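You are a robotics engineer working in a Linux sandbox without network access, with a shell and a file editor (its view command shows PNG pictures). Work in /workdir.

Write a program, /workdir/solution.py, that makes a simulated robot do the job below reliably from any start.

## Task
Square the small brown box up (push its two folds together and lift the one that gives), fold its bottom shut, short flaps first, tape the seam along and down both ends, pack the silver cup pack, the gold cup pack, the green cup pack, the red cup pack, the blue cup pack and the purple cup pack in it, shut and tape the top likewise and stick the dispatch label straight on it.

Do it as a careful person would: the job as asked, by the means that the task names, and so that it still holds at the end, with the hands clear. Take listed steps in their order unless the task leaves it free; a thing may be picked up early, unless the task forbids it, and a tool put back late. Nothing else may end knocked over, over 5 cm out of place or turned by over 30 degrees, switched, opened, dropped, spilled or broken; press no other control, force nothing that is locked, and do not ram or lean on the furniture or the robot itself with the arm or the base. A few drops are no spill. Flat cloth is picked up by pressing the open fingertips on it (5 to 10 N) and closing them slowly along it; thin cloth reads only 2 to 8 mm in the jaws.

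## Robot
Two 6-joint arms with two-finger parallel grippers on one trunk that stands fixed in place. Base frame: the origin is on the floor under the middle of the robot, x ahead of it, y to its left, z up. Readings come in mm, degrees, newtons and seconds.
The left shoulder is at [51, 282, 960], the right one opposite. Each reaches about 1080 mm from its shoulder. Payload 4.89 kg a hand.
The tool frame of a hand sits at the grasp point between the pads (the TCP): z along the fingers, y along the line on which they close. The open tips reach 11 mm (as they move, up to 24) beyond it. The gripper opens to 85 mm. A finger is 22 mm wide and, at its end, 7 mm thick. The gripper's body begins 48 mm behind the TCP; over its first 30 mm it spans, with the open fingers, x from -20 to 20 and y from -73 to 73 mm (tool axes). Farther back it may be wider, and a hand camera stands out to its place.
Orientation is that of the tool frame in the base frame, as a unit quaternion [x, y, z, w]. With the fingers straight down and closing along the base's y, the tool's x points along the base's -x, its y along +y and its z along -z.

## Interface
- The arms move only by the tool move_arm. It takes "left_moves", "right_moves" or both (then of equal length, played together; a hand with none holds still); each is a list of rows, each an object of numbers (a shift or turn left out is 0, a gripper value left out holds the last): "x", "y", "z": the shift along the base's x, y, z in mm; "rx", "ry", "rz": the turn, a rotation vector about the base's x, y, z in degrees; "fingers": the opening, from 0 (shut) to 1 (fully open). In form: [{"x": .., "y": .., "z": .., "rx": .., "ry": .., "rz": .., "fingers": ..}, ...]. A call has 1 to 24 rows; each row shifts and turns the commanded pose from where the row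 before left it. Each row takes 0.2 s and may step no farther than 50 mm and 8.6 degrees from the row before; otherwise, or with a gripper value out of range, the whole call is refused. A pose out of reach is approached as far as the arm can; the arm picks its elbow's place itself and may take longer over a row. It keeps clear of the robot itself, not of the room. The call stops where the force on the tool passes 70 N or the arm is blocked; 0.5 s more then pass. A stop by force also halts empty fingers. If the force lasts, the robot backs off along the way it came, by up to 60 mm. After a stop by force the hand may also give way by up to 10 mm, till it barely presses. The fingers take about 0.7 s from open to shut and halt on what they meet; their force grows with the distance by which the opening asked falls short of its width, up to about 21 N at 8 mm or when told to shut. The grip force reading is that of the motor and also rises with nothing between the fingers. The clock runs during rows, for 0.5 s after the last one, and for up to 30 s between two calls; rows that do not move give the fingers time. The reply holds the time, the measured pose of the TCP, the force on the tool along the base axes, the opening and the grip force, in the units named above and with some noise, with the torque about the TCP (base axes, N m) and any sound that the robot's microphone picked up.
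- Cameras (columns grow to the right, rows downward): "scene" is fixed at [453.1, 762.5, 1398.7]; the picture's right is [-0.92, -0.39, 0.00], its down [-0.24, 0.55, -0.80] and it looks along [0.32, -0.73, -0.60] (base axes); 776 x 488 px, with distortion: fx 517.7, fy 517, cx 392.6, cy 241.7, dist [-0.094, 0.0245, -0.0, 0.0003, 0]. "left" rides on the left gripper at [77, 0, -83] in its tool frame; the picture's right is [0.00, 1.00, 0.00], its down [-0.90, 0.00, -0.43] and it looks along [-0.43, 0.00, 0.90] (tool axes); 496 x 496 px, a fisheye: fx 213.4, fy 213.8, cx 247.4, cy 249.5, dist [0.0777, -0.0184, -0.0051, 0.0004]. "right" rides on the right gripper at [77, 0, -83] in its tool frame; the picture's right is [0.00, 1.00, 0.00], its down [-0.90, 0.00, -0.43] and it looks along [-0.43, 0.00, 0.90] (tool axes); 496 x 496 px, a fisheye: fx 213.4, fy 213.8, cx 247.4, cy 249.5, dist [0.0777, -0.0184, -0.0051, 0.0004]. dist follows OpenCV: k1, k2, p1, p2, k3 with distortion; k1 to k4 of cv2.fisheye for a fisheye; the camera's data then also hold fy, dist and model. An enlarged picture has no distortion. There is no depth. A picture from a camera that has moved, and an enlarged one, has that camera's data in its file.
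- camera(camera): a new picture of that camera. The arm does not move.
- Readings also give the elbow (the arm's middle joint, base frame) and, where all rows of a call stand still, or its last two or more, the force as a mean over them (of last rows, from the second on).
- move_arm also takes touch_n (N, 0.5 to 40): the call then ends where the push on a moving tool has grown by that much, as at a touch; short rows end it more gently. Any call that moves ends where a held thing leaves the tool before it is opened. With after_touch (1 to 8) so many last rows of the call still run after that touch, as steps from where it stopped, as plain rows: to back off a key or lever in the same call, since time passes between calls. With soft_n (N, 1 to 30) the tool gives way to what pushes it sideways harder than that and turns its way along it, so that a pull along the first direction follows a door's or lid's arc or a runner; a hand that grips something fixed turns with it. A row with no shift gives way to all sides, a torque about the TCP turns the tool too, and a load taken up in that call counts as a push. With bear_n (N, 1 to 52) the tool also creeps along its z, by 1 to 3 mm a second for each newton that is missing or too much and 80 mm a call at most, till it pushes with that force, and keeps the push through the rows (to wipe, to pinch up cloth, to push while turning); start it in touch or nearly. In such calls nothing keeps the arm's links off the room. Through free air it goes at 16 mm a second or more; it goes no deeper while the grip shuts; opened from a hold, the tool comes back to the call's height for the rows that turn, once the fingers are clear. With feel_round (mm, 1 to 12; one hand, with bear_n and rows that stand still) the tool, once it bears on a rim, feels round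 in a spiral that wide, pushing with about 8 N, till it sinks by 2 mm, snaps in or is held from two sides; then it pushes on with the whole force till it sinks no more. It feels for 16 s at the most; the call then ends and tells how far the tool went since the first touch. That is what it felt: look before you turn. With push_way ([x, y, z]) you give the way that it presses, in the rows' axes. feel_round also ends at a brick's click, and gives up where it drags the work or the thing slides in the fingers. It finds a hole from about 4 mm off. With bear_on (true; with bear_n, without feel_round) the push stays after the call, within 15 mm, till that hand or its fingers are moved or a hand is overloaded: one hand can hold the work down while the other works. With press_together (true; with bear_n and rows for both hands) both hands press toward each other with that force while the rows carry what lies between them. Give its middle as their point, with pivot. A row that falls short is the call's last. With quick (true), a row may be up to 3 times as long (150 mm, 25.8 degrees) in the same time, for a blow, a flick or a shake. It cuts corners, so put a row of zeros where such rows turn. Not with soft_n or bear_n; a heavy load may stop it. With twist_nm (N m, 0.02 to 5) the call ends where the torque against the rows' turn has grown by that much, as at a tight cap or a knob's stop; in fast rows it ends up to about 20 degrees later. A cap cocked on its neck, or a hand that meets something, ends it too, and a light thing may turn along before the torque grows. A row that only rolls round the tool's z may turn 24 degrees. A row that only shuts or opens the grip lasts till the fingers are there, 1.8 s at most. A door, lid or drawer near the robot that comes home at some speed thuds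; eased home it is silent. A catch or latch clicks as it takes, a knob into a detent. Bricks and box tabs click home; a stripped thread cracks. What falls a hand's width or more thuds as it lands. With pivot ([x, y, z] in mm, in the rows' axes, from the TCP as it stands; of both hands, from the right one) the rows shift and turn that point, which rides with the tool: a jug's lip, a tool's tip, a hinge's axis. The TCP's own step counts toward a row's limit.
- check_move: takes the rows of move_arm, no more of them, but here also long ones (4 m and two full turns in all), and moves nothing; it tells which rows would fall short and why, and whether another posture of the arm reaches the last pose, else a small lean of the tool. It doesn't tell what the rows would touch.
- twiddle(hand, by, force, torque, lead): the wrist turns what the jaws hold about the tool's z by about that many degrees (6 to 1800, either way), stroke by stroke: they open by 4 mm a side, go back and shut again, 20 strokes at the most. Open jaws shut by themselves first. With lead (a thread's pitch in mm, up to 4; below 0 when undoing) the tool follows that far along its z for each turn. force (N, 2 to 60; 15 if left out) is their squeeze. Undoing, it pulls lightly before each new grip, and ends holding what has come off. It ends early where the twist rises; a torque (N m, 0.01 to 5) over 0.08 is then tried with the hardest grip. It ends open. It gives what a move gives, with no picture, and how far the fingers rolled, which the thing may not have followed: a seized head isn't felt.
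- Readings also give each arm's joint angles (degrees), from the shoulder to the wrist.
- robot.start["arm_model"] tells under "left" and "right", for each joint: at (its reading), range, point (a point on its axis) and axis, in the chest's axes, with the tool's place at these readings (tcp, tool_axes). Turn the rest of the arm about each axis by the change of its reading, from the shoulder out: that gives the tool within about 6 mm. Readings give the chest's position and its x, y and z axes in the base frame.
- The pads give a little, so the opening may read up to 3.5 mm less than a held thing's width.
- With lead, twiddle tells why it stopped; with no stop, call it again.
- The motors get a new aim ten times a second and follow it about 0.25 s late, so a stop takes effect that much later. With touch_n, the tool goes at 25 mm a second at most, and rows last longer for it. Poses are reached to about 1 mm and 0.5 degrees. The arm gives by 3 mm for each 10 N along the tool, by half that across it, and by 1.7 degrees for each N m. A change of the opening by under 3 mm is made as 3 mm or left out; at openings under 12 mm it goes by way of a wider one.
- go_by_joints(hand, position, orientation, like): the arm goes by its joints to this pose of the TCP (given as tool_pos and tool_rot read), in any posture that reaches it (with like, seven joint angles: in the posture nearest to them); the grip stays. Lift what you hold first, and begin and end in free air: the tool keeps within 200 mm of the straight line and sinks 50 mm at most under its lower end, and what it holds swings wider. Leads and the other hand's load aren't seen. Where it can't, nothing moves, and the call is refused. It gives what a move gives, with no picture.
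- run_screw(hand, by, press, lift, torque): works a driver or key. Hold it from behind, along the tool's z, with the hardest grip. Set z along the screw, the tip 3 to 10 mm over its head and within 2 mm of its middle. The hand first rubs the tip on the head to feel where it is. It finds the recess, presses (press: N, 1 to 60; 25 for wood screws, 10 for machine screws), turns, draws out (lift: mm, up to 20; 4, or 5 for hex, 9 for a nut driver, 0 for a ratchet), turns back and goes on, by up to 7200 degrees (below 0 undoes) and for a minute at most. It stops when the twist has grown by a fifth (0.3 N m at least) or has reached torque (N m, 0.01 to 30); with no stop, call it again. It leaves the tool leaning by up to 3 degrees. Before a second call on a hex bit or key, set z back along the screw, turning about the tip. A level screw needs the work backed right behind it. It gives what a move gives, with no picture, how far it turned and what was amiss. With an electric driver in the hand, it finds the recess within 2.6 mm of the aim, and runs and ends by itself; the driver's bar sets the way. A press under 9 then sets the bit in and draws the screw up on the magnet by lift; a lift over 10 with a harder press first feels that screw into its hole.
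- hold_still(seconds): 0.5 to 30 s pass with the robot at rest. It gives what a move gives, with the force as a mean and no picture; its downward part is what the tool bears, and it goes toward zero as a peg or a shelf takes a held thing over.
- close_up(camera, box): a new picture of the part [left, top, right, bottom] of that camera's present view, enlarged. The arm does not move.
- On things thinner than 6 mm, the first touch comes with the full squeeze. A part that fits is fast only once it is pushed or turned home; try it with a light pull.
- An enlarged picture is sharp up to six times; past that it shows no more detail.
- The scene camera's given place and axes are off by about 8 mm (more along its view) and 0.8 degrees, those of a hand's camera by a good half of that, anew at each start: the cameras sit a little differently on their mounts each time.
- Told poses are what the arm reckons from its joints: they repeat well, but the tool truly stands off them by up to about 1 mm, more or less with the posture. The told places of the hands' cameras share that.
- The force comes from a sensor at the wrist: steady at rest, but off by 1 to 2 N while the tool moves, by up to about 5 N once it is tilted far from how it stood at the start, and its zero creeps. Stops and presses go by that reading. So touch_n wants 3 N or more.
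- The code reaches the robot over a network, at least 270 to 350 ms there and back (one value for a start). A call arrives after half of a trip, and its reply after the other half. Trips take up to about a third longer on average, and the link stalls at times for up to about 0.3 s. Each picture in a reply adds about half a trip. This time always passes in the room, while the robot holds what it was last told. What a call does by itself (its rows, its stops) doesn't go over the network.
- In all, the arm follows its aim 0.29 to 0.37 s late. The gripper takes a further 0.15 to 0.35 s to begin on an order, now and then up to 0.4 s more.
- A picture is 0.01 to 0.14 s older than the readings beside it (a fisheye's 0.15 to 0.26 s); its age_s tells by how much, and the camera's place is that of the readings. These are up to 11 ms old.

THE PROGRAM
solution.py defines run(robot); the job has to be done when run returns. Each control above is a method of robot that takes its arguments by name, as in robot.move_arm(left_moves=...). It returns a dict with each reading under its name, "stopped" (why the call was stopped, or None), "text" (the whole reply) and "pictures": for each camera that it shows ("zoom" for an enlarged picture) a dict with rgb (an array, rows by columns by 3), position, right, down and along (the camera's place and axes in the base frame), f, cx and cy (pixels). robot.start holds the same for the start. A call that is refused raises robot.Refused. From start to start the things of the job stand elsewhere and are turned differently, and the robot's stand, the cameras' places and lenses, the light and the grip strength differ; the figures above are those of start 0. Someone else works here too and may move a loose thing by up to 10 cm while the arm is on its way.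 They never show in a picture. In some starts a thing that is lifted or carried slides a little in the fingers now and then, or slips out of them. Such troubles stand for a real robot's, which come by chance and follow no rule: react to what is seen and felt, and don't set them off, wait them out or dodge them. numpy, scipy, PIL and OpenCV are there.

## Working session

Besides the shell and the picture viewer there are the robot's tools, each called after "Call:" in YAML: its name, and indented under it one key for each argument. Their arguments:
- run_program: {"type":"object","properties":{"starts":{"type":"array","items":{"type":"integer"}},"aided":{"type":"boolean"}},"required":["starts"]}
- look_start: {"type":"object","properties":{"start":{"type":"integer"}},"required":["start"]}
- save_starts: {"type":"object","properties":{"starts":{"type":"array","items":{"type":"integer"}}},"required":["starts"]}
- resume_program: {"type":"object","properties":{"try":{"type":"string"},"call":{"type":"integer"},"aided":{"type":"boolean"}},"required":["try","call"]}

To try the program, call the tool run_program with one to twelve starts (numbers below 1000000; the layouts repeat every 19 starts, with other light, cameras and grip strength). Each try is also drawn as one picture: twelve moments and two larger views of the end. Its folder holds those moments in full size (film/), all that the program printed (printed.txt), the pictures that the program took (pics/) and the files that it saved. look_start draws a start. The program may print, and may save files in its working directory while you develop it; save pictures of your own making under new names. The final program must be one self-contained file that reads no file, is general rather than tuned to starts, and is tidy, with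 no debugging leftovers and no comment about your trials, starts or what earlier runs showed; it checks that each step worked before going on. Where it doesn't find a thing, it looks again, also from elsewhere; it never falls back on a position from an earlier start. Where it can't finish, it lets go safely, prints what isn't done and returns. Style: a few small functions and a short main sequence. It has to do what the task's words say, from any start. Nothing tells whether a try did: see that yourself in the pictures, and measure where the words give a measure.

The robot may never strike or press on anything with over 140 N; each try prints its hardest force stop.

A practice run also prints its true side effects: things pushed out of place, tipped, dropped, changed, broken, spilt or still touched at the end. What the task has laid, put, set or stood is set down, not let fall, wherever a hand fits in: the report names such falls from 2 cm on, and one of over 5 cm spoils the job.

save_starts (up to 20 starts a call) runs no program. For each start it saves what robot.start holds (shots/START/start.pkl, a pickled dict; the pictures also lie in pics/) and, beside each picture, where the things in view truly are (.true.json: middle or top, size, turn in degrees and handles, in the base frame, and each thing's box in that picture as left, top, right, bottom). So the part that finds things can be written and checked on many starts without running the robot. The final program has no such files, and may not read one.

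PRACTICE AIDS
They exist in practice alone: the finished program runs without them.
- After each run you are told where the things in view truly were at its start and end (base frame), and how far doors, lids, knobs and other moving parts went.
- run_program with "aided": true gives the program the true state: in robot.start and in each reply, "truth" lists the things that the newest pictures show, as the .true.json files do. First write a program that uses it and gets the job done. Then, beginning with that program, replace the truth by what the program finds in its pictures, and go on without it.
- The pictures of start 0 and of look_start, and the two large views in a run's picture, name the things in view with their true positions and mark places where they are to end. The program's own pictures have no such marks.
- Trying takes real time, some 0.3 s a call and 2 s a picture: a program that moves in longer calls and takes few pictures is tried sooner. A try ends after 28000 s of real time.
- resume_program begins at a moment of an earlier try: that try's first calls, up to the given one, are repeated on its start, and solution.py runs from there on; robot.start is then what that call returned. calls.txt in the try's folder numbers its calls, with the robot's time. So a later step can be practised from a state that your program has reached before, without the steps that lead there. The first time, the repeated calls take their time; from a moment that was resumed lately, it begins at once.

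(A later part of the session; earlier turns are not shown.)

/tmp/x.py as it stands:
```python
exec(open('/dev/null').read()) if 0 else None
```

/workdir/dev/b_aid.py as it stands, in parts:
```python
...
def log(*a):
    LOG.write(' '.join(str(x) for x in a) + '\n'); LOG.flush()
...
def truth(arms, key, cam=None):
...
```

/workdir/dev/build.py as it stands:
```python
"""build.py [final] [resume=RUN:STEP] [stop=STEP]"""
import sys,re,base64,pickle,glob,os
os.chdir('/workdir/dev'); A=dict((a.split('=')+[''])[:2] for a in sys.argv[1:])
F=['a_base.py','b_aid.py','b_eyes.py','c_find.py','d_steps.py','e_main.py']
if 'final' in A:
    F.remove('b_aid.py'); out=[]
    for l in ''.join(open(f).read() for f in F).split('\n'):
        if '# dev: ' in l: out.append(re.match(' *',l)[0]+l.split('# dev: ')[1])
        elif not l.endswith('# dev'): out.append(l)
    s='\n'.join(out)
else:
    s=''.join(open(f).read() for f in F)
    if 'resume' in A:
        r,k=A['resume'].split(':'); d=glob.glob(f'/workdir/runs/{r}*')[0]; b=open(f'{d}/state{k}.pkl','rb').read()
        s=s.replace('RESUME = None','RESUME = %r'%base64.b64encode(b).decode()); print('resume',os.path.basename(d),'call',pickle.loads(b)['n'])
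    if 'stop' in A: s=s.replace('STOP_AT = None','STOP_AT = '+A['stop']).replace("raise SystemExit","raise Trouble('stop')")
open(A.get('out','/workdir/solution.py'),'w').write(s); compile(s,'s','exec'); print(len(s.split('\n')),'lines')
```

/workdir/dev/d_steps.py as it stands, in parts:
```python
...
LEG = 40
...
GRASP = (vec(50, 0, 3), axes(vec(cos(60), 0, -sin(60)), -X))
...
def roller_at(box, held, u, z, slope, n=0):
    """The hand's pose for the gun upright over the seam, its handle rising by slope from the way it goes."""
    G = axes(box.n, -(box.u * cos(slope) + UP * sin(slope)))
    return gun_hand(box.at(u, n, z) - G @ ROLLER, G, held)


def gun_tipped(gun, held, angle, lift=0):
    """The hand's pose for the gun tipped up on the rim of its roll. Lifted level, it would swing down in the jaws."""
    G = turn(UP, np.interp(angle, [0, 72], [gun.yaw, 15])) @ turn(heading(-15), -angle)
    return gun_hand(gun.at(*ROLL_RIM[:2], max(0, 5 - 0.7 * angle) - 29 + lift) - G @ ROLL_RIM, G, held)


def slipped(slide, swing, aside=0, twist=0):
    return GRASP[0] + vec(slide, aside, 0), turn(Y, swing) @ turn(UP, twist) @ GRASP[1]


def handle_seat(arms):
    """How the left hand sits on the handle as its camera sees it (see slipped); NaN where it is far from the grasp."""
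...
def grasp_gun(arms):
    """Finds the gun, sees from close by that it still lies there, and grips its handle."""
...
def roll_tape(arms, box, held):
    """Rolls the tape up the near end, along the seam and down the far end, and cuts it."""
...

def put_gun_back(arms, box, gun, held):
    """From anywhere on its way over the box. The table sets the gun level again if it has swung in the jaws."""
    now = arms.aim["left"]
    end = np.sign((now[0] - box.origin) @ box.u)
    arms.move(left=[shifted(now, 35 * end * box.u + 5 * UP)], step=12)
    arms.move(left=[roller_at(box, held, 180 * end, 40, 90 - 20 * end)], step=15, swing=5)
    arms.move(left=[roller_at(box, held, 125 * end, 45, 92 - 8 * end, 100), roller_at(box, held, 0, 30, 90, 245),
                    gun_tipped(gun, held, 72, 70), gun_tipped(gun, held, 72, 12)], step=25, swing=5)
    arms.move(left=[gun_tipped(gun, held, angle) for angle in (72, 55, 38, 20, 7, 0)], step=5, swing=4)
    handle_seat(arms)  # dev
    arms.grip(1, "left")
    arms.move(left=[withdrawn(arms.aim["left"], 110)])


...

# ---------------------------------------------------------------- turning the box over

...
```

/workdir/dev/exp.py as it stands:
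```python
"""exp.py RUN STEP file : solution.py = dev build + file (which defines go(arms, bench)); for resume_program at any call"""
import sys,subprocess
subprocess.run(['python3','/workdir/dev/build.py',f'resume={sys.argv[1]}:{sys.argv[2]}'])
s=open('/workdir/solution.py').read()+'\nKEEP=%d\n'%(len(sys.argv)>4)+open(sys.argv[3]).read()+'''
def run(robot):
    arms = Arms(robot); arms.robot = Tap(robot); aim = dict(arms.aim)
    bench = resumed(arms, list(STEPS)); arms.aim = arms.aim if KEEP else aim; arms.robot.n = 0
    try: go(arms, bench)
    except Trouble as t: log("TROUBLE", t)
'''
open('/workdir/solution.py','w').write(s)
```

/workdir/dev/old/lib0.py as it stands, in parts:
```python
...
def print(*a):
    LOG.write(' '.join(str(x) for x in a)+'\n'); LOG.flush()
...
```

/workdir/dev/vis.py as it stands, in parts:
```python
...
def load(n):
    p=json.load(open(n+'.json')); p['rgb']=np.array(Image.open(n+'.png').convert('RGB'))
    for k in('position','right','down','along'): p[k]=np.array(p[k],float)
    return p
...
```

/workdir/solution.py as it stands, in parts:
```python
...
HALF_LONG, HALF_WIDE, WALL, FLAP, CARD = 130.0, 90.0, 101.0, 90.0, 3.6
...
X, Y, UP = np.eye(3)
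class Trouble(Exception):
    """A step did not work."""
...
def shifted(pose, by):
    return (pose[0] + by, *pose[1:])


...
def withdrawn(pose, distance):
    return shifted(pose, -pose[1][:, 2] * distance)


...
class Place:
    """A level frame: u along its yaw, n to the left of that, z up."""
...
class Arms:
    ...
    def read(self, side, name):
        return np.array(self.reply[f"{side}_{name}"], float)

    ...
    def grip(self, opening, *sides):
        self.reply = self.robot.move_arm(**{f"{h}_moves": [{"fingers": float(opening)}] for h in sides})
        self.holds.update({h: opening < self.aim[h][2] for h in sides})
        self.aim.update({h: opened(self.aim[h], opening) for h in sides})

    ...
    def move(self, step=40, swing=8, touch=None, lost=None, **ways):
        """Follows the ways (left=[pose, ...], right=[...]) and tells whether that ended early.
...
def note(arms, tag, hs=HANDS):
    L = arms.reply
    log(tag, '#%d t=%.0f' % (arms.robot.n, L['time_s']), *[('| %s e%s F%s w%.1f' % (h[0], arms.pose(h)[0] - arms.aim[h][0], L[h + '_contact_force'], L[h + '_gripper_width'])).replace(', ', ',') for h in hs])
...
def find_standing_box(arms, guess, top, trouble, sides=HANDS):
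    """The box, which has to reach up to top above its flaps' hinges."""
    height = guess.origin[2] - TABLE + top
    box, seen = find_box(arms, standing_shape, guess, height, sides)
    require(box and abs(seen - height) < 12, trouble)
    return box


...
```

```bash
cd /workdir/runs; for d in 051_*; do echo "== $d $(cat $d/printed.txt | head -3) $(grep -c stock $d/log.txt) stock; $(grep TROUBLE $d/log.txt)"; done; for s in 29 57 61; do echo "=== $s"; sed -n '/STEP 5/,/STEP 6/p' 051_start$s/log.txt | grep -v "^   cup \|T#\|^set\|^cup, way\|low way" | cut -c1-150; done
```

```text
== 051_start27  0 stock; 
== 051_start29  0 stock; 
== 051_start54  0 stock; 
== 051_start55  0 stock; 
== 051_start57  3 stock; 
== 051_start58  1 stock; 
== 051_start59  0 stock; 
== 051_start60  1 stock; 
== 051_start61  3 stock; 
== 051_start62  0 stock; 
== 051_start63  0 stock; 
== 051_start64  0 stock; 
=== 29
== STEP 5 pack the cup packs #195 t=430
   sag 0 0.99 true [ 0.8  0.2 -0.2] t0
   stands 1.0 [  0.8   0.5 -52.3] t1
   sag 0 0.83 true [ 1.2 -0.2 -1.1] t0
   ! #232 move_arm 501.2 stopped in row 11 (right hand): the held thing left the tool; the commanded pose is now th
   ! #233 move_arm 502.9 stopped in row 2 (right hand): the force on the tool changed by as much as was asked; the 
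   stands 0.92 [  1.4   0.8 -52.3] t0
   sag 0 0.86 true [ 0.6 -0.5  0.6] t0
   stands 1.0 [  1.1  -0.2 -52.3] t0
   sag 0 0.97 true [-1.7 -0.7 -0.3] t0
   ! #275 move_arm 582.5 stopped in row 11 (right hand): the force on the tool changed by as much as was asked; the
   stands 0.98 [ -2.3   0.4 -49.2] t0
   sag 0 1.0 true [0.4 0.1 0. ] t0
   ! #296 move_arm 623.0 stopped in row 11 (right hand): the force on the tool changed by as much as was asked; the
   stands 1.0 [  0.7  -0.1 -49.9] t0
   sag 0 0.87 true [ 0.4 -1.   0.8] t0
   ! #317 move_arm 660.5 stopped in row 11 (right hand): the force on the tool changed by as much as was asked; the
   stands 0.95 [  1.3  -0.9 -48.5] t0
   box standing_shape [706.8 129.1   1.4 190.3] 0.91
== STEP 6 fold the top shut #327 t=676
=== 57
== STEP 5 pack the cup packs #196 t=429
   sag 0 0.95 true [ 0.9  0.3 -0.7] t0
   stands 1.0 [  0.1  -0.7 -52.2] t0
   ! #228 move_arm 489.3 stopped in row 1 (right hand): the held thing left the tool; the commanded pose is now the
   sag 0 0.86 true [1.8 0.7 0.9] t0
   sag 0 0.81 true [-0.2  2.1  0.9] t0
   stands 0.95 [ -0.3   1.7 -52.1] t0
   stock ['silver', 'gold'] ['green', 'red', 'blue', 'purple']
   sag 0 0.84 true [ 0.4 -1.4  0.2] t0
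   ! #277 move_arm 580.7 stopped in row 5 (right hand): the held thing left the tool; the commanded pose is now the
   sag 16 0.34 true [   6.3  -87.3 -157.7] t0
   strays [712.2  74.5 772. ] 180 True 0.61 [797. -66. 766.] 50 True 0.76
   stock ['silver', 'gold'] ['red', 'blue', 'purple']
   ! #303 move_arm 631.1 stopped in row 1 (right hand): the held thing left the tool; the commanded pose is now the
   sag 0 0.79 true [ 0.7 -0.8  0.6] t0
   sag 0 0.81 true [-0.4 -1.4  0.7] t0
   stands 0.92 [  0.4  -1.5 -52.2] t0
   sag 0 0.94 true [-0.5  0.3 -0.9] t0
   stands 0.98 [ -0.6  -0.1 -49.9] t0
   sag 0 0.94 true [-0.3  0.6  0.6] t0
   stands 0.95 [  0.1   1.  -49.5] t0
   stray [802. -62. 766.] 50 True 0.92
   way (230, 0, 0, 52.0) 15.0
stray gripped, force 3.7 #367 t=756 | r e[0.4 1.  0.2] F[-0.5,-0.2,0.5] w48.5
   ! #371 move_arm 768.5 stopped in row 8 (right hand): the force on the tool changed by as much as was asked; the 
stray gripped, force 2.7 #379 t=789 | r e[-0.2 -0.3  0.6] F[1.0,-3.1,-3.0] w48.1
   ! #382 move_arm 796.7 stopped in row 7 (right hand): the force on the tool changed by as much as was asked; the 
   stock ['silver', 'gold', 'red', 'blue', 'purple'] ['green']
   sag 0 0.9 true [-0.3 -1.1 -0.6] t0
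   ! #414 move_arm 859.5 stopped in row 11 (right hand): the force on the tool changed by as much as was asked; the
   stands 0.9 [  0.5  -0.3 -48.7] t0
   box standing_shape [708.8 127.3   1.  188.8] 0.88
== STEP 6 fold the top shut #424 t=875
=== 61
== STEP 5 pack the cup packs #222 t=497
   sag 0 0.98 true [ 0.9 -0.7 -1.1] t0
   stands 1.0 [  1.4  -1.1 -52.1] t0
   sag 0 0.92 true [ 0.1 -0.7 -0.1] t1
   stands 0.93 [  0.3  -1.1 -52.3] t0
   sag 0 0.91 true [0.1 0.3 0.2] t0
   stands 1.0 [  0.9   0.3 -52.1] t0
   sag 4 0.94 true [1.7 0.4 0.2] t0
   ! #301 move_arm 647.6 stopped in row 13 (right hand): the held thing left the tool; the commanded pose is now th
   stands 0.97 [  2.    0.2 -49.2] t0
   sag 0 0.95 true [ 0.6 -2.1 -0.6] t0
   stands 0.99 [ -0.1  -2.  -49.8] t0
   sag 0 0.92 true [-0.4 -0.4 -0.4] t0
   ! #343 move_arm 721.4 heard: thud stopped in row 7 (right hand): the held thing left the tool; the commanded pose is now the
   sag 0 0.36 true [ 121.6  104.9 -211.5] t180
   strays [622.8  81.5 772. ] 0 True 0.61 [851.   5. 774.] 0 False 0.97
   stock ['silver', 'gold', 'green', 'red', 'blue'] []
   stray [854.   8. 774.] 0 False 1.0
   way (270, 10, 0, 52.0) 15.0
stray gripped, force 2.7 #367 t=775 | r e[0.1 0.7 0.3] F[1.0,0.0,2.8] w48.9
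   ! #371 move_arm 786.6 stopped in row 8 (right hand): the force on the tool changed by as much as was asked; the 
stray gripped, force 2.2 #379 t=805 | r e[-0.5 -0.1  1. ] F[0.5,-1.0,4.4] w48.4
   ! #382 move_arm 813.0 stopped in row 8 (right hand): the force on the tool changed by as much as was asked; the 
   strays [635.8  81.5 772. ] 180 True 0.61 [ 719. -182.  766.] 260 True 0.89
   stock ['silver', 'gold', 'green', 'red', 'blue'] []
   stray [ 719. -183.  766.] 260 True 0.88
   way (260, 0, 0, 52.0) 15.0
stray gripped, force 2.3 #407 t=871 | r e[ 0.2  0.7 -0.4] F[0.5,0.1,1.3] w48.4
   ! #410 move_arm 879.7 stopped in row 8 (right hand): the force on the tool changed by as much as was asked; the 
stray gripped, force 2.9 #418 t=899 | r e[ 0.4 -0.1  0.8] F[0.0,-0.6,4.8] w48.0
   ! #421 move_arm 906.8 stopped in row 8 (right hand): the force on the tool changed by as much as was asked; the 
   stock ['silver', 'gold', 'green', 'red', 'blue'] ['purple']
   sag 0 0.87 true [ 0.  -1.2 -0.3] t0
   ! #453 move_arm 969.5 stopped in row 11 (right hand): the force on the tool changed by as much as was asked; the
   stands 0.94 [  1.   -0.7 -49.2] t0
   box standing_shape [706.4 138.3   0.4 190.1] 0.88
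== STEP 6 fold the top shut #463 t=985
```

```bash
cd /workdir/runs; cat > ../dev/steps.sh <<'E'
#!/bin/bash
# steps.sh RUN : calls per step
for d in /workdir/runs/$1_*; do echo "$(basename $d) $(grep '== STEP' $d/log.txt | sed 's/.*#\([0-9]*\) .*/\1/' | awk '{printf "%4d",$1-p; p=$1}') $(grep TROUBLE $d/log.txt) $(head -c 150 $d/printed.txt)"; done
E
chmod +x ../dev/steps.sh; ../dev/steps.sh 051; for s in 58 60; do grep -B7 " stock" 051_start$s/log.txt | grep -v "^   cup .* 0\.[0-9]*$xx" | cut -c1-120|head -3; grep -B14 -m1 " stock" 051_start$s/log.txt | cut -c1-120; done
```

```text
051_start27   37  31  27  18  57  19 131  35  57  
051_start29   37  31  27  18  63  19 132  35 142  
051_start54   37  31  27  18  63  19 131  35  61  
051_start55   37  31  27  18  63  19 131  35  63  
051_start57   37  31  27  18  64  19 228  35  64  
051_start58   37  31  27  18  61  19 151  35  60  
051_start59   37  31  27  18  63  19 131  35  60  
051_start60   37  31  27  18  63  19 150  35  63  
051_start61   37  31  27  18  90  19 241  35  65  
051_start62   37  31  27  18  59  19 132  35  63  
051_start63   37  31  27  18  61  19 131  35  61  
051_start64   37  31  27  18  61  19 137  35  63  
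     T#260 red cup pack [652.0, -217.0, 774.0] -124.0 0
     T#263 red cup pack [717.0, -215.0, 774.0] -123.0 0
   stock ['silver', 'gold', 'green'] ['red', 'blue', 'purple']
   cup green [830. -91. 803.] 0.84
     T#242 green cup pack [830.0, -95.0, 774.0] -81.0 0
cup, way (135, 10) #245 t=522 | r e[-0.1 -0.5  0.6] F[-0.3,0.8,0.4] w48.3
   low way (30, 245, 20) 5.5
   sag 0 0.96 true [ 0.1 -1.9 -1. ] t0
set #251 t=537 | r e[0.2 0.1 1.4] F[-0.9,-0.9,2.7] w48.3
   stands 1.0 [ -0.1  -1.7 -52.4] t0
   cup red [ 650. -218.  803.] 0.99
     T#260 red cup pack [652.0, -217.0, 774.0] -124.0 0
   cup red [ 714. -215.  803.] 0.42
     T#263 red cup pack [717.0, -215.0, 774.0] -123.0 0
   cup red [ 715. -211.  803.] 0.98
   cup blue [ 811. -227.  803.] 0.83
   cup purple [ 909. -248.  803.] 0.85
   stock ['silver', 'gold', 'green'] ['red', 'blue', 'purple']
     T#199 silver cup pack [629.0, -166.0, 774.0] -139.0 0
   stock [] ['silver', 'gold', 'green', 'red', 'blue', 'purple']
     T#184 bbf=90 btf=1 bw=90 fbf=90 ftf=0 lbf=93 rbf=93 rw=90 | in None None | front [709.0, 231.0, 874.0] 90.0 90
clamped #186 t=424 | l e[-0.2  4.3  0.6] F[-0.8,13.5,-0.5] w42.4 | r e[ 0.5 -5.2  0.4] F[-0.9,-13.4,1.0] w43.2
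rolled #188 t=431 | l e[0.2 3.2 0.2] F[1.8,14.6,-0.4] w42.4 | r e[ 0.5 -6.  -0.2] F[0.4,-14.2,0.7] w43.2
   box standing_shape [708.5 129.6  -0.1 188.9] 0.87
     T#195 btf=1 bw=90 ftf=0 lbf=92 ltf=1 lw=90 rtf=-0 | in None None | front [710.0, 220.0, 792.0] 0.0 90
== STEP 5 pack the cup packs #195 t=443
   cup silver [ 562. -106.  803.] 0.35
     T#199 silver cup pack [629.0, -166.0, 774.0] -139.0 0
   cup silver [ 628. -166.  803.] 0.91
   cup gold [742. -94. 803.] 0.97
   cup green [823. -76. 803.] 0.99
   cup red [ 666. -215.  803.] 0.98
   cup blue [ 913. -229.  803.] 0.73
   cup purple [ 775. -169.  803.] 0.91
   stock [] ['silver', 'gold', 'green', 'red', 'blue', 'purple']
```

View /workdir/runs/051_start61/film.png

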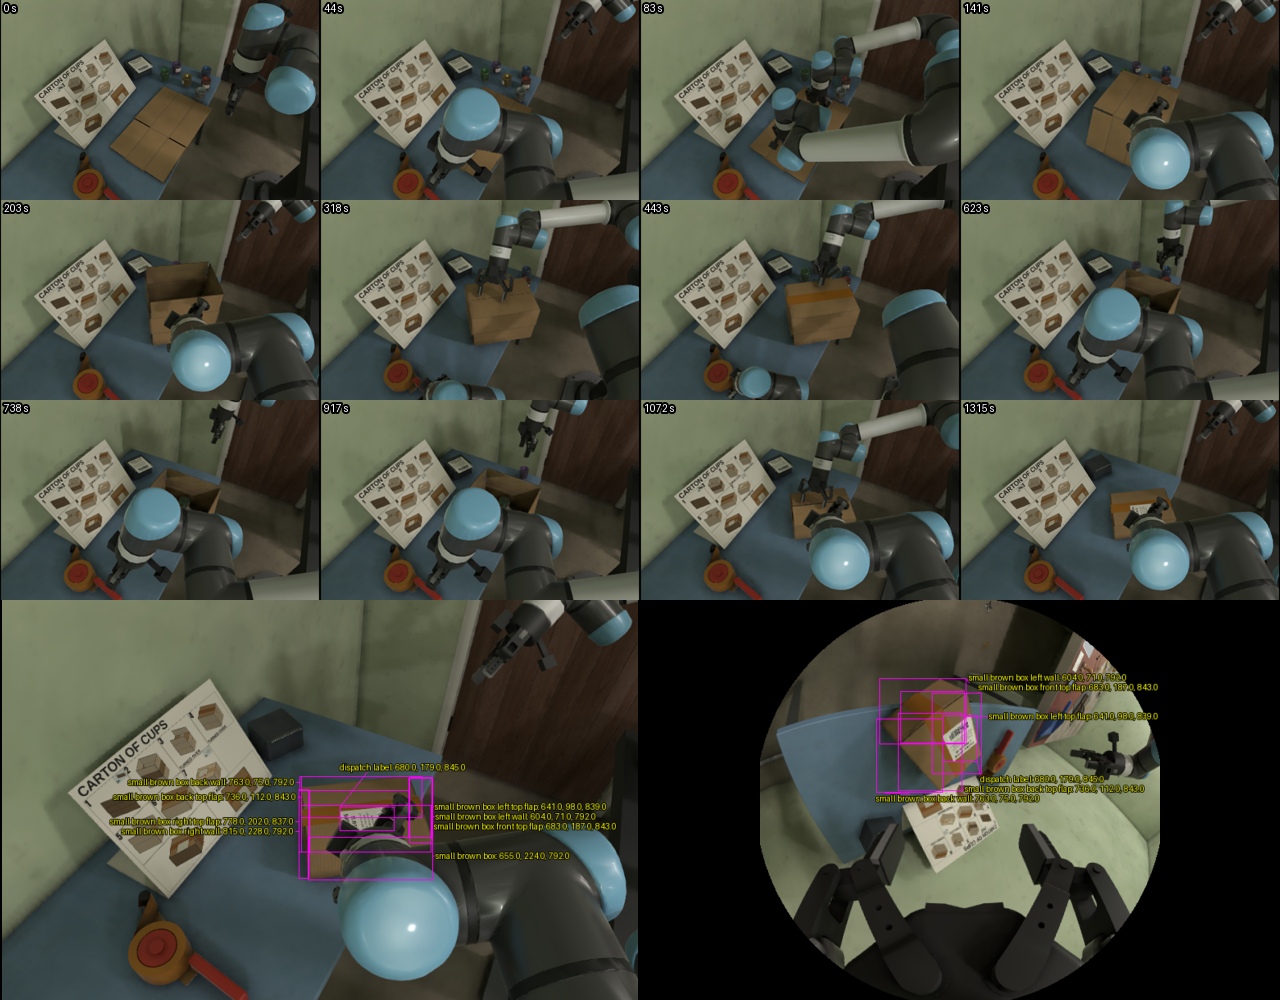

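```bash
cd /workdir/runs; sed -n '/STEP 7/,/STEP 8/p' 051_start29/log.txt | grep -v "^roll\|feel" | cut -c1-170 | head -50; echo; sed -n '/STEP 3/,/STEP 4/p' 051_start61/log.txt | grep -v "^roll\|feel" | cut -c1-170 | head -24
```

```text
== STEP 7 tape the top #362 t=768
   locate red [726.1 503.5  -3.6] 1.0
   locate red [726.3 504.1  -3.6] 1.0
     T#368 red tape gun [821.0, 516.0, 769.0] -3.0 0 [[727.0, 504.0, 769.0]]
   seat [ 0.5  0.3 -0.2 -0.1] 0.89 grip 29.7 true h[-0.3  0.2  0.3] c[0.3 0.3 0.2] swing -0.0
   seat [2.3 8.3 1.2 0.7] 0.68 grip 29.8 true h[ -1.1  -1.6 -10.2] c[-1.1 -1.5 -4.4] swing 3.5
tipped #375 t=790 | l e[0. 0. 0.] F[-2.0,-1.7,-0.2] w21.9
   seat [ 2.3  8.3 -1.6 -0.3] 0.86 grip 30.2 true h[-1.8 -0.3 -9.5] c[-1.5 -0.6 -4.4] swing 3.1
   seat [2.1 6.7 0.4 0.4] 0.77 grip 29.9 true h[-1.5  0.6 -8.7] c[-0.8 -0.2 -4.6] swing 2.5
   locate red [725.8 501.4  -4.6] 1.0
   locate red [726.  501.5  -4.5] 1.0
     T#395 red tape gun [821.0, 511.0, 769.0] -4.0 0 [[726.0, 501.0, 769.0]]
   seat [ 0.1  0.5 -0.1 -0.1] 0.89 grip 30.0 true h[ 0.2 -0.3  0.1] c[ 0.7 -0.8  0.5] swing 0.2
   seat [0.7 7.9 0.8 0.5] 0.71 grip 30.0 true h[ 0.1 -0.6 -9.6] c[ 0.2 -1.  -3.2] swing 3.9
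tipped #402 t=850 | l e[0. 0. 0.] F[-2.6,-2.4,-1.9] w21.9
   seat [ 1.   8.  -0.8  0.1] 0.84 grip 29.2 true h[ 0.  -0.1 -8.9] c[ 0.2 -0.1 -3. ] swing 3.6
   seat [ 0.8  7.  -0.1 -0.3] 0.86 grip 29.6 true h[-0.2 -0.1 -8.3] c[ 0.3 -0.2 -3.4] swing 2.9
   locate red [726.7 501.9  -4.6] 1.0
   locate red [727.1 502.1  -4.5] 1.0
     T#422 red tape gun [822.0, 512.0, 769.0] -4.0 0 [[727.0, 502.0, 769.0]]
   seat [-0.2  0.5 -0.3 -0.4] 0.89 grip 29.8 true h[0.7 0.2 0. ] c[ 1.1  0.2 -0. ] swing -0.1
   seat [ 0.3  2.2 -0.7 -0. ] 0.84 grip 29.9 true h[ 0.8 -1.  -1.5] c[ 1.2 -0.8 -0.1] swing 0.9
tipped #429 t=910 | l e[0. 0. 0.] F[-1.9,-1.9,-2.1] w21.9
   seat [-10.  -11.5  -0.5   0.5] 0.89 grip 29.5 true h[10.4 -0.1 10.6] c[ 9.6 -0.2 -5.3] swing -9.8
   seat [-12.2  -1.3  -0.6  -0.1] 0.87 grip 30.1 true h[12.9 -0.3  2.9] c[12.4 -0.2  1.3] swing -1.0
   locate red [738.6 500.6  -4.2] 1.0
   locate red [739.1 500.9  -4.1] 1.0
     T#449 red tape gun [834.0, 512.0, 769.0] -4.0 0 [[739.0, 501.0, 769.0]]
   seat [ 0.9  0.7 -0.4 -0.3] 0.89 grip 30.1 true h[-0.4  0.4 -0.1] c[ 0.2 -0.3 -0.1] swing -0.1
   seat [ 1.1  1.6 -0.5 -0. ] 0.88 grip 30.0 true h[-0.7 -0.7 -1.5] c[-0.5 -0.8 -1. ] swing 0.3
tipped #456 t=969 | l e[0. 0. 0.] F[-2.4,-2.2,-3.3] w21.9
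   seat [ 0.6  1.5 -1.   0.1] 0.91 grip 29.6 true h[-0.2  0.7 -0.3] c[-0.7 -0.4  0.1] swing 0.2
   ! #465 move_arm 988.5 heard: rip
   ! #468 move_arm 995.4 heard: rip
   ! #473 move_arm 1002.6 heard: rip
   ! #476 move_arm 1007.4 heard: rip
   ! #479 move_arm 1018.2 heard: rip, rip, rip
   ! #480 move_arm 1022.8 heard: rip, rip, rip
   ! #484 move_arm 1031.6 heard: rip
   ! #487 move_arm 1035.9 heard: rip
   seat [ 0.9  2.1 -1.   1.7] 0.93 grip 30.1 true h[-0.9  2.2 -1.4] c[-0.2 -0.7 -0.2] swing 0.7
   ! #490 move_arm 1042.5 heard: snap
   seat [ 0.5  0.4 -0.4  0. ] 0.88 grip 29.9 true h[0.2 0.2 0.2] c[ 0.  -0.6 -0.3] swing -0.3
   box standing_shape [711.3 145.7  35.8 101.1] 0.99
     T#504 bbf=90 btf=90 bw=89 fbf=90 ftf=90 ltf=90 lw=91 rtf=93 rw=91 | in None None | front [658.0, 222.0, 792.0] 36.0 90
== STEP 8 stick the label on #504 t=1074

== STEP 3 tape the bottom #113 t=257
   locate red [731.3 601.3 -10.4] 1.0
   locate red [732.5 600.3 -10. ] 1.0
     T#119 red tape gun [827.0, 602.0, 769.0] -10.0 0 [[732.0, 601.0, 769.0]]
   seat [-1.  -0.6  0.5 -0.6] 0.82 grip 25.9 true h[ 0.7 -0.1 -0.1] c[ 0.5  0.4 -0.5] swing -0.2
   seat [-0.4  0.8 -0.1 -0.7] 0.84 grip 25.9 true h[ 0.3 -0.4 -0.3] c[0.4 0.  0.2] swing 0.4
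tipped #126 t=279 | l e[0. 0. 0.] F[1.2,-0.1,6.0] w22.0
   seat [-6.2  8.1 -3.   0.9] 0.26 grip 26.7 true h[ 61.1   0.5 -34.5] c[47.6  0.1 12.4] swing 30.4
   seat [-0.   0.3 -1.5  0.5] 0.15 grip 26.1 true h[ 56.5  -0.  -21.9] c[ 56.5   1.  -14.8] swing 4.3
   locate red [788.7 589.7  -9.8] 1.0
   locate red [790.2 588.6  -9.4] 1.0
     T#146 red tape gun [885.0, 591.0, 769.0] -10.0 0 [[790.0, 590.0, 769.0]]
   seat [-0.8 -0.4  0.7 -0.1] 0.8 grip 26.6 true h[0.  0.6 0. ] c[ 0.1 -0.3 -0.1] swing -0.1
   seat [-0.1  0.6 -0.7 -0.7] 0.84 grip 25.5 true h[ 0.  -0.2  0.2] c[0.5 0.5 0.9] swing 0.4
tipped #153 t=342 | l e[0. 0. 0.] F[0.1,-0.4,5.0] w22.0
   seat [-1.   0.1  0.2  0.1] 0.93 grip 25.9 true h[ 0.1 -0.7 -0.2] c[ 0.3 -0.8 -0.2] swing 0.0
   ! #164 move_arm 366.0 heard: rip
   ! #167 move_arm 372.8 heard: rip, rip
   ! #172 move_arm 379.8 heard: rip
   ! #175 move_arm 384.6 heard: rip
   ! #178 move_arm 395.6 heard: rip, rip, rip
   ! #179 move_arm 400.2 heard: rip, rip
   ! #183 move_arm 409.0 heard: rip
   ! #186 move_arm 413.4 heard: rip
```

```bash
cd /workdir/runs; for d in 051_*; do echo $d $(grep -m1 seat $d/log.txt | sed 's/.*grip \([0-9.]*\).*/\1/') $(tail -1 $d/calls.txt | cut -c1-20) "|" $(grep "heard.*snap" $d/log.txt | sed 's/.*heard: //' | tr '\n' ';') $(grep "T#.*gun" $d/log.txt | tail -1 | cut -c1-70); done; cat ../dev/insp.py ../dev/ends.py; python3 -c "
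import json; t=json.load(open('051_start61/truth.json')); print(t.get('red tape gun'))"; ls 051_start61
```

```text
051_start27 33.9 462 1005.1 s camera | snap;snap; T#361 red tape gun [764.0, 528.0, 769.0] -7.0 0 [[669.0, 521.0, 7
051_start29 29.4 553 1177.2 s camera | snap;snap; T#449 red tape gun [834.0, 512.0, 769.0] -4.0 0 [[739.0, 501.0, 7
051_start54 36.8 471 968.3 s camera | snap;rip, snap; T#367 red tape gun [799.0, 576.0, 769.0] 1.0 0 [[706.0, 557.0, 76
051_start55 28.9 474 996.8 s camera | snap;rip, rip, snap; T#367 red tape gun [819.0, 532.0, 769.0] 7.0 0 [[728.0, 503.0, 76
051_start57 22.0 573 1200.9 s camera | rip, snap;snap; T#465 red tape gun [798.0, 570.0, 769.0] -30.0 0 [[708.0, 602.0,
051_start58 42.6 488 1033.6 s camera | snap;rip, snap; T#385 red tape gun [787.0, 539.0, 769.0] -9.0 0 [[692.0, 537.0, 7
051_start59 36.0 471 966.0 s camera | snap;snap; T#367 red tape gun [763.0, 660.0, 769.0] -9.0 0 [[668.0, 657.0, 7
051_start60 29.0 489 1071.7 s camera | rip, snap;rip, snap; T#386 red tape gun [788.0, 541.0, 769.0] -8.0 0 [[693.0, 538.0, 7
051_start61 25.9 612 1314.5 s camera | snap;rip, snap; T#504 red tape gun [885.0, 590.0, 769.0] -8.0 0 [[790.0, 585.0, 7
051_start62 28.7 470 995.6 s camera | snap;snap; T#364 red tape gun [762.0, 534.0, 769.0] -15.0 0 [[667.0, 541.0,
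051_start63 43.8 467 970.1 s camera | rip, snap;rip, snap; T#365 red tape gun [787.0, 540.0, 769.0] -9.0 0 [[692.0, 537.0, 7
051_start64 36.2 478 1005.4 s camera | snap;snap; T#371 red tape gun [789.0, 542.0, 769.0] -8.0 0 [[694.0, 538.0, 7
def inspect(arms, box):
    arms.move(left=[(box.at(185, 30, 120), box.hand(20, 180, 12), 1.0), (box.at(185, 30, 40), box.hand(20, 180, 12), 1.0)]); arms.views('left'); truth(arms, 'box'); arms.home('left')
    arms.move(right=[(box.at(-200, 0, 120), box.hand(180), 1.0), (box.at(-200, 0, 20), box.hand(180), 1.0)]); arms.views('right'); truth(arms, 'box'); arms.home('right')
    arms.move(left=[(box.at(0, 0, 120), box.hand(90), 1.0)]); arms.views('left'); arms.home('left')
"""ends.py RUN x y z yaw STATE_RUN [k]: rectified end walls and top from the inspect() pictures (the last k=3)"""
from tv import *
import pickle,glob,os
run=sys.argv[1]; box=Place(*map(float,sys.argv[2:6])); st=pickle.load(open(glob.glob(f'/workdir/runs/{sys.argv[6]}*/state1.pkl')[0],'rb'))
fs=sorted(glob.glob(f'/workdir/runs/{run}/pics/*.png'),key=lambda f:int(os.path.basename(f).split('_')[0]))[-3:]; ims=[]
for f,kind in zip(fs,'fnt'):
    side='left' if 'left' in f else 'right'; v=View(vis.load(f[:-4]),side,st['mount'][side],st['cast'][side])
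    a,b=np.meshgrid(np.arange(-110,110,.4),np.arange(20,-110,-.4)) if kind!='t' else np.meshgrid(np.arange(-145,145,.53),np.arange(100,-100,-.615))
    L=np.dstack([0*a+133.6,a,b]) if kind=='f' else np.dstack([0*a-133.6,-a,b]) if kind=='n' else np.dstack([a,b,0*a+2])
    im=cv2.remap(np.asarray(v.picture['rgb']),v.pixels(v.local(box.origin+L@box.R.T)).astype(np.float32),None,cv2.INTER_CUBIC); im=np.clip(im*(150/np.percentile(im,80)),0,255).astype(np.uint8)
    if kind!='t':
        for z in range(0,-101,-10): y=int((20-z)/.4); cv2.line(im,(185,y),(205,y),(255,255,255),1); cv2.putText(im,str(z),(150,y+4),0,.4,(255,255,255))
        cv2.line(im,(275,0),(275,30),(255,255,255),1)
    ims.append(cv2.resize(im,(550,325)))
show(ims,3,550)
calls.txt
film
film.png
log.txt
pics
printed.txt
solution.py
state0.pkl
state1.pkl
state2.pkl
state3.pkl
state4.pkl
state5.pkl
state6.pkl
state7.pkl
state8.pklTraceback (most recent call last):
  File "<string>", line 2, in <module>
    import json; t=json.load(open('051_start61/truth.json')); print(t.get('red tape gun'))
                             ~~~~^^^^^^^^^^^^^^^^^^^^^^^^^^
FileNotFoundError: [Errno 2] No such file or directory: '051_start61/truth.json'
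```

```bash
cd /workdir/dev; (cat insp.py; echo 'def go(arms, bench): inspect(arms, bench.box)') > /tmp/x.py; python3 exp.py 051_start57 8 /tmp/x.py; tail -3 ../runs/051_start57/calls.txt; sed -n '/STEP 8/,$p' ../runs/051_start57/log.txt | cut -c1-160
```

```text
resume 051_start57 call 523
1465 lines
571 1200.2 s hold_still
572 1200.5 s camera
573 1200.9 s camera
== STEP 8 stick the label on #523 t=1101
   locate white [ 961.8 -103.8    3.5] 1.0
     T#526 dispatch label [962.0, -104.0, 815.0] -86.0 0
     T#526 label feeder [988.0, -102.0, 777.0] -86.0 0
label pinched 0 #529 t=1116 | r e[ 1.9 -0.7  4.7] F[2.0,-1.4,3.2] w1.9
   hanging -0.27813286
     T#534 dispatch label [686.0, 181.0, 925.0] -55.0 35
dab #540 t=1144 | l e[-0.3 -0.5  7.9] F[-3.2,0.3,19.8] w53.6 | r e[ 0.6 -1.2  0.2] F[1.2,-2.9,-4.4] w0.4
   ! #541 move_arm 1145.0 stopped in row 2 (left hand): the held thing left the tool; the commanded pose is now the 
dab #544 t=1150 | l e[ 0.3 -0.4  8.3] F[-3.2,-0.3,18.0] w53.6 | r e[ 0.7 -1.1 -1.1] F[-0.3,-3.0,-9.0] w0.4
pull #547 t=1156 | l e[1.  0.1 8.4] F[-1.1,0.6,16.8] w53.3 | r e[ 0.5 -1.1 -1. ] F[-0.3,-3.4,-4.0] w15.9
pull #548 t=1158 | l e[1.  0.1 8.4] F[-0.8,0.6,17.0] w53.3 | r e[ 0.1 -0.6 -1.4] F[0.5,-3.1,-4.1] w15.9
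pull #549 t=1160 | l e[1.  0.1 8.4] F[-0.7,0.7,16.8] w53.3 | r e[ 0.7 -0.3 -0.9] F[-0.1,-2.8,-4.5] w15.9
pull #550 t=1162 | l e[1.  0.1 8.4] F[-1.0,0.7,16.7] w53.3 | r e[ 0.4 -0.3 -0.7] F[0.0,-3.2,-5.1] w15.9
   ! #552 move_arm 1165.0 stopped in row 2 (left hand): the held thing left the tool; the commanded pose is now the 
dab #555 t=1170 | l e[ 0.4 -0.8  8.2] F[-2.7,0.0,17.1] w53.3 | r e[ 0.7  0.1 -0.4] F[0.2,-3.1,-4.9] w15.9
   ! #556 move_arm 1171.5 stopped in row 2 (left hand): the held thing left the tool; the commanded pose is now the 
dab #559 t=1177 | l e[ 0.1 -0.6  8.2] F[-2.8,0.2,17.7] w53.3 | r e[ 0.7  0.1 -0.4] F[0.0,-3.4,-4.9] w15.9
   ! #560 move_arm 1177.9 stopped in row 2 (left hand): the held thing left the tool; the commanded pose is now the 
dab #563 t=1183 | l e[ 0.2 -0.7  7.9] F[-3.1,0.4,18.5] w53.6 | r e[ 0.7  0.1 -0.4] F[0.1,-3.2,-5.0] w15.9
   ! #565 move_arm 1189.7 stopped in row 3 (left hand): the held thing left the tool; the commanded pose is now the 
   locate white [677.1 175.4  35.1] 0.85
     T#569 dispatch label [677.0, 174.0, 845.0] -55.0 0
   box standing_shape [703.4 145.1  35.3 101.8] 0.95
     T#573 btf=90 bw=91 ftf=90 ltf=90 lw=89 rtf=91 rw=89 | in None None | front [650.0, 222.0, 792.0] 35.0 90
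```

Call:
resume_program:
  try: "051_start57"
  call: 573
  aided: true

```text
start 57: the program ran to its end; ended at 1230 s after 12 calls; force stops 0; side effects: none; picture: runs/052_start57/film.png
truly, at the start (base frame, mm): small brown box middle [687.0, 269.0, 742.0], turned -75.0 degrees; silver cup pack middle [686.0, -85.0, 774.0], turned 174.0 degrees; small brown box inside top [644.0, 258.0, 833.0], turned -75.0 degrees; gold cup pack middle [975.0, -240.0, 774.0], turned 172.0 degrees; green cup pack middle [842.0, -99.0, 774.0], turned -93.0 degrees; red cup pack middle [664.0, -228.0, 774.0], turned -95.0 degrees; blue cup pack middle [749.0, -203.0, 774.0], turned -81.0 degrees; purple cup pack middle [829.0, -188.0, 774.0], turned -62.0 degrees; dispatch label middle [962.0, -104.0, 815.0], turned -86.0 degrees; small brown box left bottom flap middle [588.0, 284.0, 749.0], turned to 0.0 degrees (shut 90.0, open 0.0); small brown box front bottom flap middle [594.0, 245.0, 742.0], turned to 0.0 degrees (shut 90.0, open 0.0); small brown box left wall middle [677.0, 308.0, 749.0], turned to 2.0 degrees (shut 90.0, open 0.0); small brown box back bottom flap middle [640.0, 71.0, 752.0], turned to 0.0 degrees (shut 90.0, open 0.0); small brown box right bottom flap middle [654.0, 33.0, 745.0], turned to -0.0 degrees (shut 90.0, open 0.0); small brown box back wall middle [733.0, 95.0, 752.0], turned to 178.0 degrees (shut 90.0, open 0.0); small brown box left top flap middle [767.0, 332.0, 749.0], turned to 0.0 degrees (shut 90.0, open 0.0)
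truly, at the end (base frame, mm): small brown box middle [650.0, 222.0, 792.0], turned 35.0 degrees; dispatch label middle [677.0, 174.0, 845.0], turned -55.0 degrees; small brown box left top flap middle [634.0, 99.0, 839.0], turned to 89.9 degrees (shut 90.0, open 0.0); small brown box front top flap middle [677.0, 185.0, 843.0], turned to 90.2 degrees (shut 90.0, open 0.0); small brown box left wall middle [597.0, 72.0, 792.0], turned to 88.9 degrees (shut 90.0, open 0.0); small brown box back top flap middle [733.0, 111.0, 843.0], turned to 90.2 degrees (shut 90.0, open 0.0); small brown box right top flap middle [776.0, 197.0, 838.0], turned to 91.3 degrees (shut 90.0, open 0.0); small brown box back wall middle [759.0, 74.0, 792.0], turned to 91.1 degrees (shut 90.0, open 0.0); small brown box right wall middle [812.0, 224.0, 792.0], turned to 88.9 degrees (shut 90.0, open 0.0); red tape gun middle [803.0, 568.0, 769.0], turned -28.0 degrees
truly, parts that move: small brown box left bottom flap turns from 90 (shut) to 0 (open) degrees: 0 at the start, -2.7 to 156.5 on the way, 89.8 at the end; small brown box front bottom flap turns from 90 (shut) to 0 (open) degrees: 0 at the start, 0 to 90.4 on the way, 90 at the end; small brown box left wall turns from 90 (shut) to 0 (open) degrees: 2 at the start, 2 to 135 on the way, 88.9 at the end; small brown box back bottom flap turns from 90 (shut) to 0 (open) degrees: 0 at the start, 0 to 90.4 on the way, 90 at the end; small brown box right bottom flap turns from 90 (shut) to 0 (open) degrees: -0 at the start, -0.1 to 154.7 on the way, 89.7 at the end; small brown box back wall turns from 90 (shut) to 0 (open) degrees: 178 at the start, 45 to 178 on the way, 91.1 at the end; small brown box left top flap turns from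 90 (shut) to 0 (open) degrees: 0 at the start, 0 to 104.2 on the way, 89.9 at the end; small brown box front top flap turns from 90 (shut) to 0 (open) degrees: 0 at the start, -0.2 to 90.4 on the way, 90.2 at the end
```

```bash
cd /workdir/dev; ./py ends.py 052_start57 704.4 145.6 843 35.3 051_start57
```

```text
(no output)
```

View /tmp/m.png

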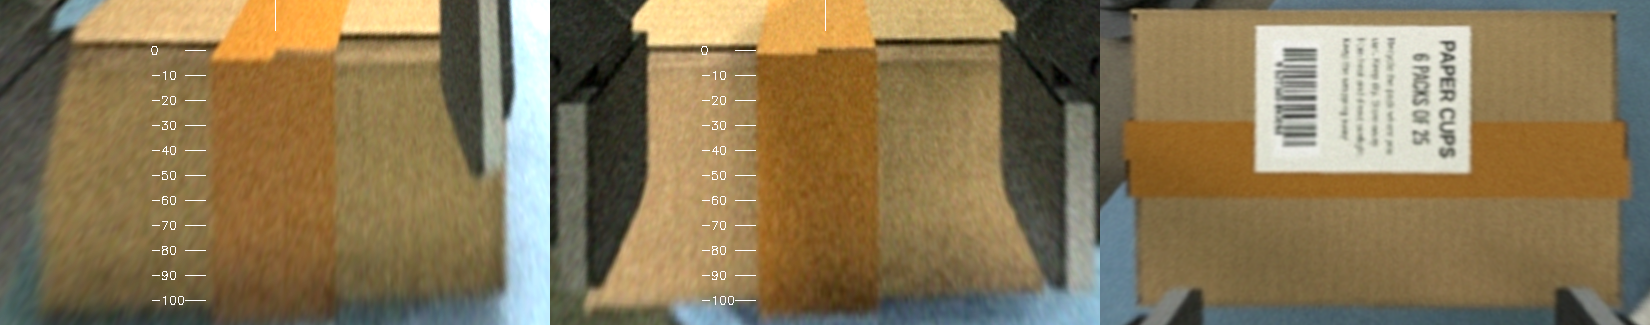

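```bash
cd /workdir/dev; python3 - <<'E'
s=open('d_steps.py').read()
old=s[s.index('def put_gun_back('):s.index('# ---------------------------------------------------------------- turning the box over')]
new='''def bring_gun(arms, box, gun):
    """Takes the gripped gun to the near end of the box. Tells how it is held there, or None if it has shifted much."""
    seat = handle_seat(arms)
    arms.move(left=[gun_tipped(gun, GRASP, angle) for angle in (7, 20, 38, 55, 72)], step=10, swing=4)
    note(arms, "tipped", ["left"])  # dev
    over = [roller_at(box, GRASP, *stop) for stop in ((-20, 70, 90, 230), (-100, 85, 100, 90), (-175, 80, 110))]
    for way in [gun_tipped(gun, GRASP, 72, 70), *over], [roller_at(box, GRASP, -175, -LEG, 110)]:
        arms.move(left=way, step=25, swing=5)
        slide, swing = (handle_seat(arms) - seat)[:2]
        if not (abs(slide) < 12 and abs(swing) < 6):
            return None
    return slipped(slide, swing)


def put_gun_back(arms, box, place, held):
    """From anywhere on its way over the box. The table sets the gun level again if it has swung in the jaws."""
    now = arms.aim["left"]
    end = np.sign((now[0] - box.origin) @ box.u)
    arms.move(left=[shifted(now, 35 * end * box.u * (now[0][2] < box.origin[2] + 200) + 5 * UP)], step=12)
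    arms.move(left=[roller_at(box, held, 180 * end, 75, 90 - 20 * end)], step=15, swing=5)
    arms.move(left=[roller_at(box, held, 125 * end, 85, 92 - 8 * end, 100), roller_at(box, held, 0, 65, 90, 245),
                    gun_tipped(place, held, 72, 70), gun_tipped(place, held, 72, 45)], step=25, swing=5)
    arms.move(left=[gun_tipped(place, held, angle) for angle in (72, 55, 38, 20, 7, 0)], step=5, swing=4)
    handle_seat(arms)  # dev
    arms.grip(1, "left")
    arms.move(left=[withdrawn(arms.aim["left"], 110)])


def tape_seam(arms, bench):
    """The right hand holds the flaps down meanwhile. A gun that shifts much in the jaws is laid down and taken anew."""
    place = None
    for _ in range(8):
        gun, held = grasp_gun(arms), None
        place = place or gun
        try:
            held = bring_gun(arms, bench.box, gun)
            if held:
                roll_tape(arms, bench.box, held)
        finally:
            put_gun_back(arms, bench.box, place, held or GRASP)
        if held:
            bench.box = find_standing_box(arms, bench.box, CARD, "the tape does not hold the flaps")
            return
    raise Trouble("the tape gun slips in the jaws")


'''
s=s.replace(old,new)
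open('d_steps.py','w').write(s)
E
python3 build.py; cat > /tmp/t2.py <<'E'
import sys,os; os.chdir('/tmp')
g={}; exec(open('/workdir/solution.py').read(),g); globals().update(g)
b=Place(705,150,932,36)
for st in ((-175,80,110),(-175,-40,110),(135,-30,50),(-100,5,105),(0,5,80),(-20,70,90,230)): print(st,(roller_at(b,GRASP,*st)[0]-b.origin)@b.R)
E
./py /tmp/t2.py; OMP_NUM_THREADS=1 ./py dry.py | cut -c1-200 | grep -v "^layout"
```

```text
1472 lines
(-175, 80, 110) [-270.9    3.   244.1]
(-175, -40, 110) [-270.9    3.   124.1]
(135, -30, 50) [229.2   3.  135.1]
(-100, 5, 105) [-181.2    3.   176.8]
(0, 5, 80) [ -1.    3.  195.1]
(-20, 70, 90, 230) [-54. 233. 257.]
   [square the box up] 30 l p[715 351 766] q[ -20   44   95  120   49 -117] step2 s5=0.76 e95..96 r p[715 121 913] q[ 27  49  56 112  77 -63] step1 s5=0.97 e54..56 clear -17 Lcam/gun
   [square the box up] 31 r p[715 -81 885] q[ 17  39  75 114  90 -73] step5 s5=0.99 e46..75 clear -17 Lcam/gun
   [square the box up] 32 l p[715 371 866] q[ -22   35   92  107   50 -119] step5 s5=0.76 e92..94 r p[715 -96 955] q[ 16  35  72 107  90 -74] step3 s5=1.00 e72..74 clear -7 Lcam/gun
```

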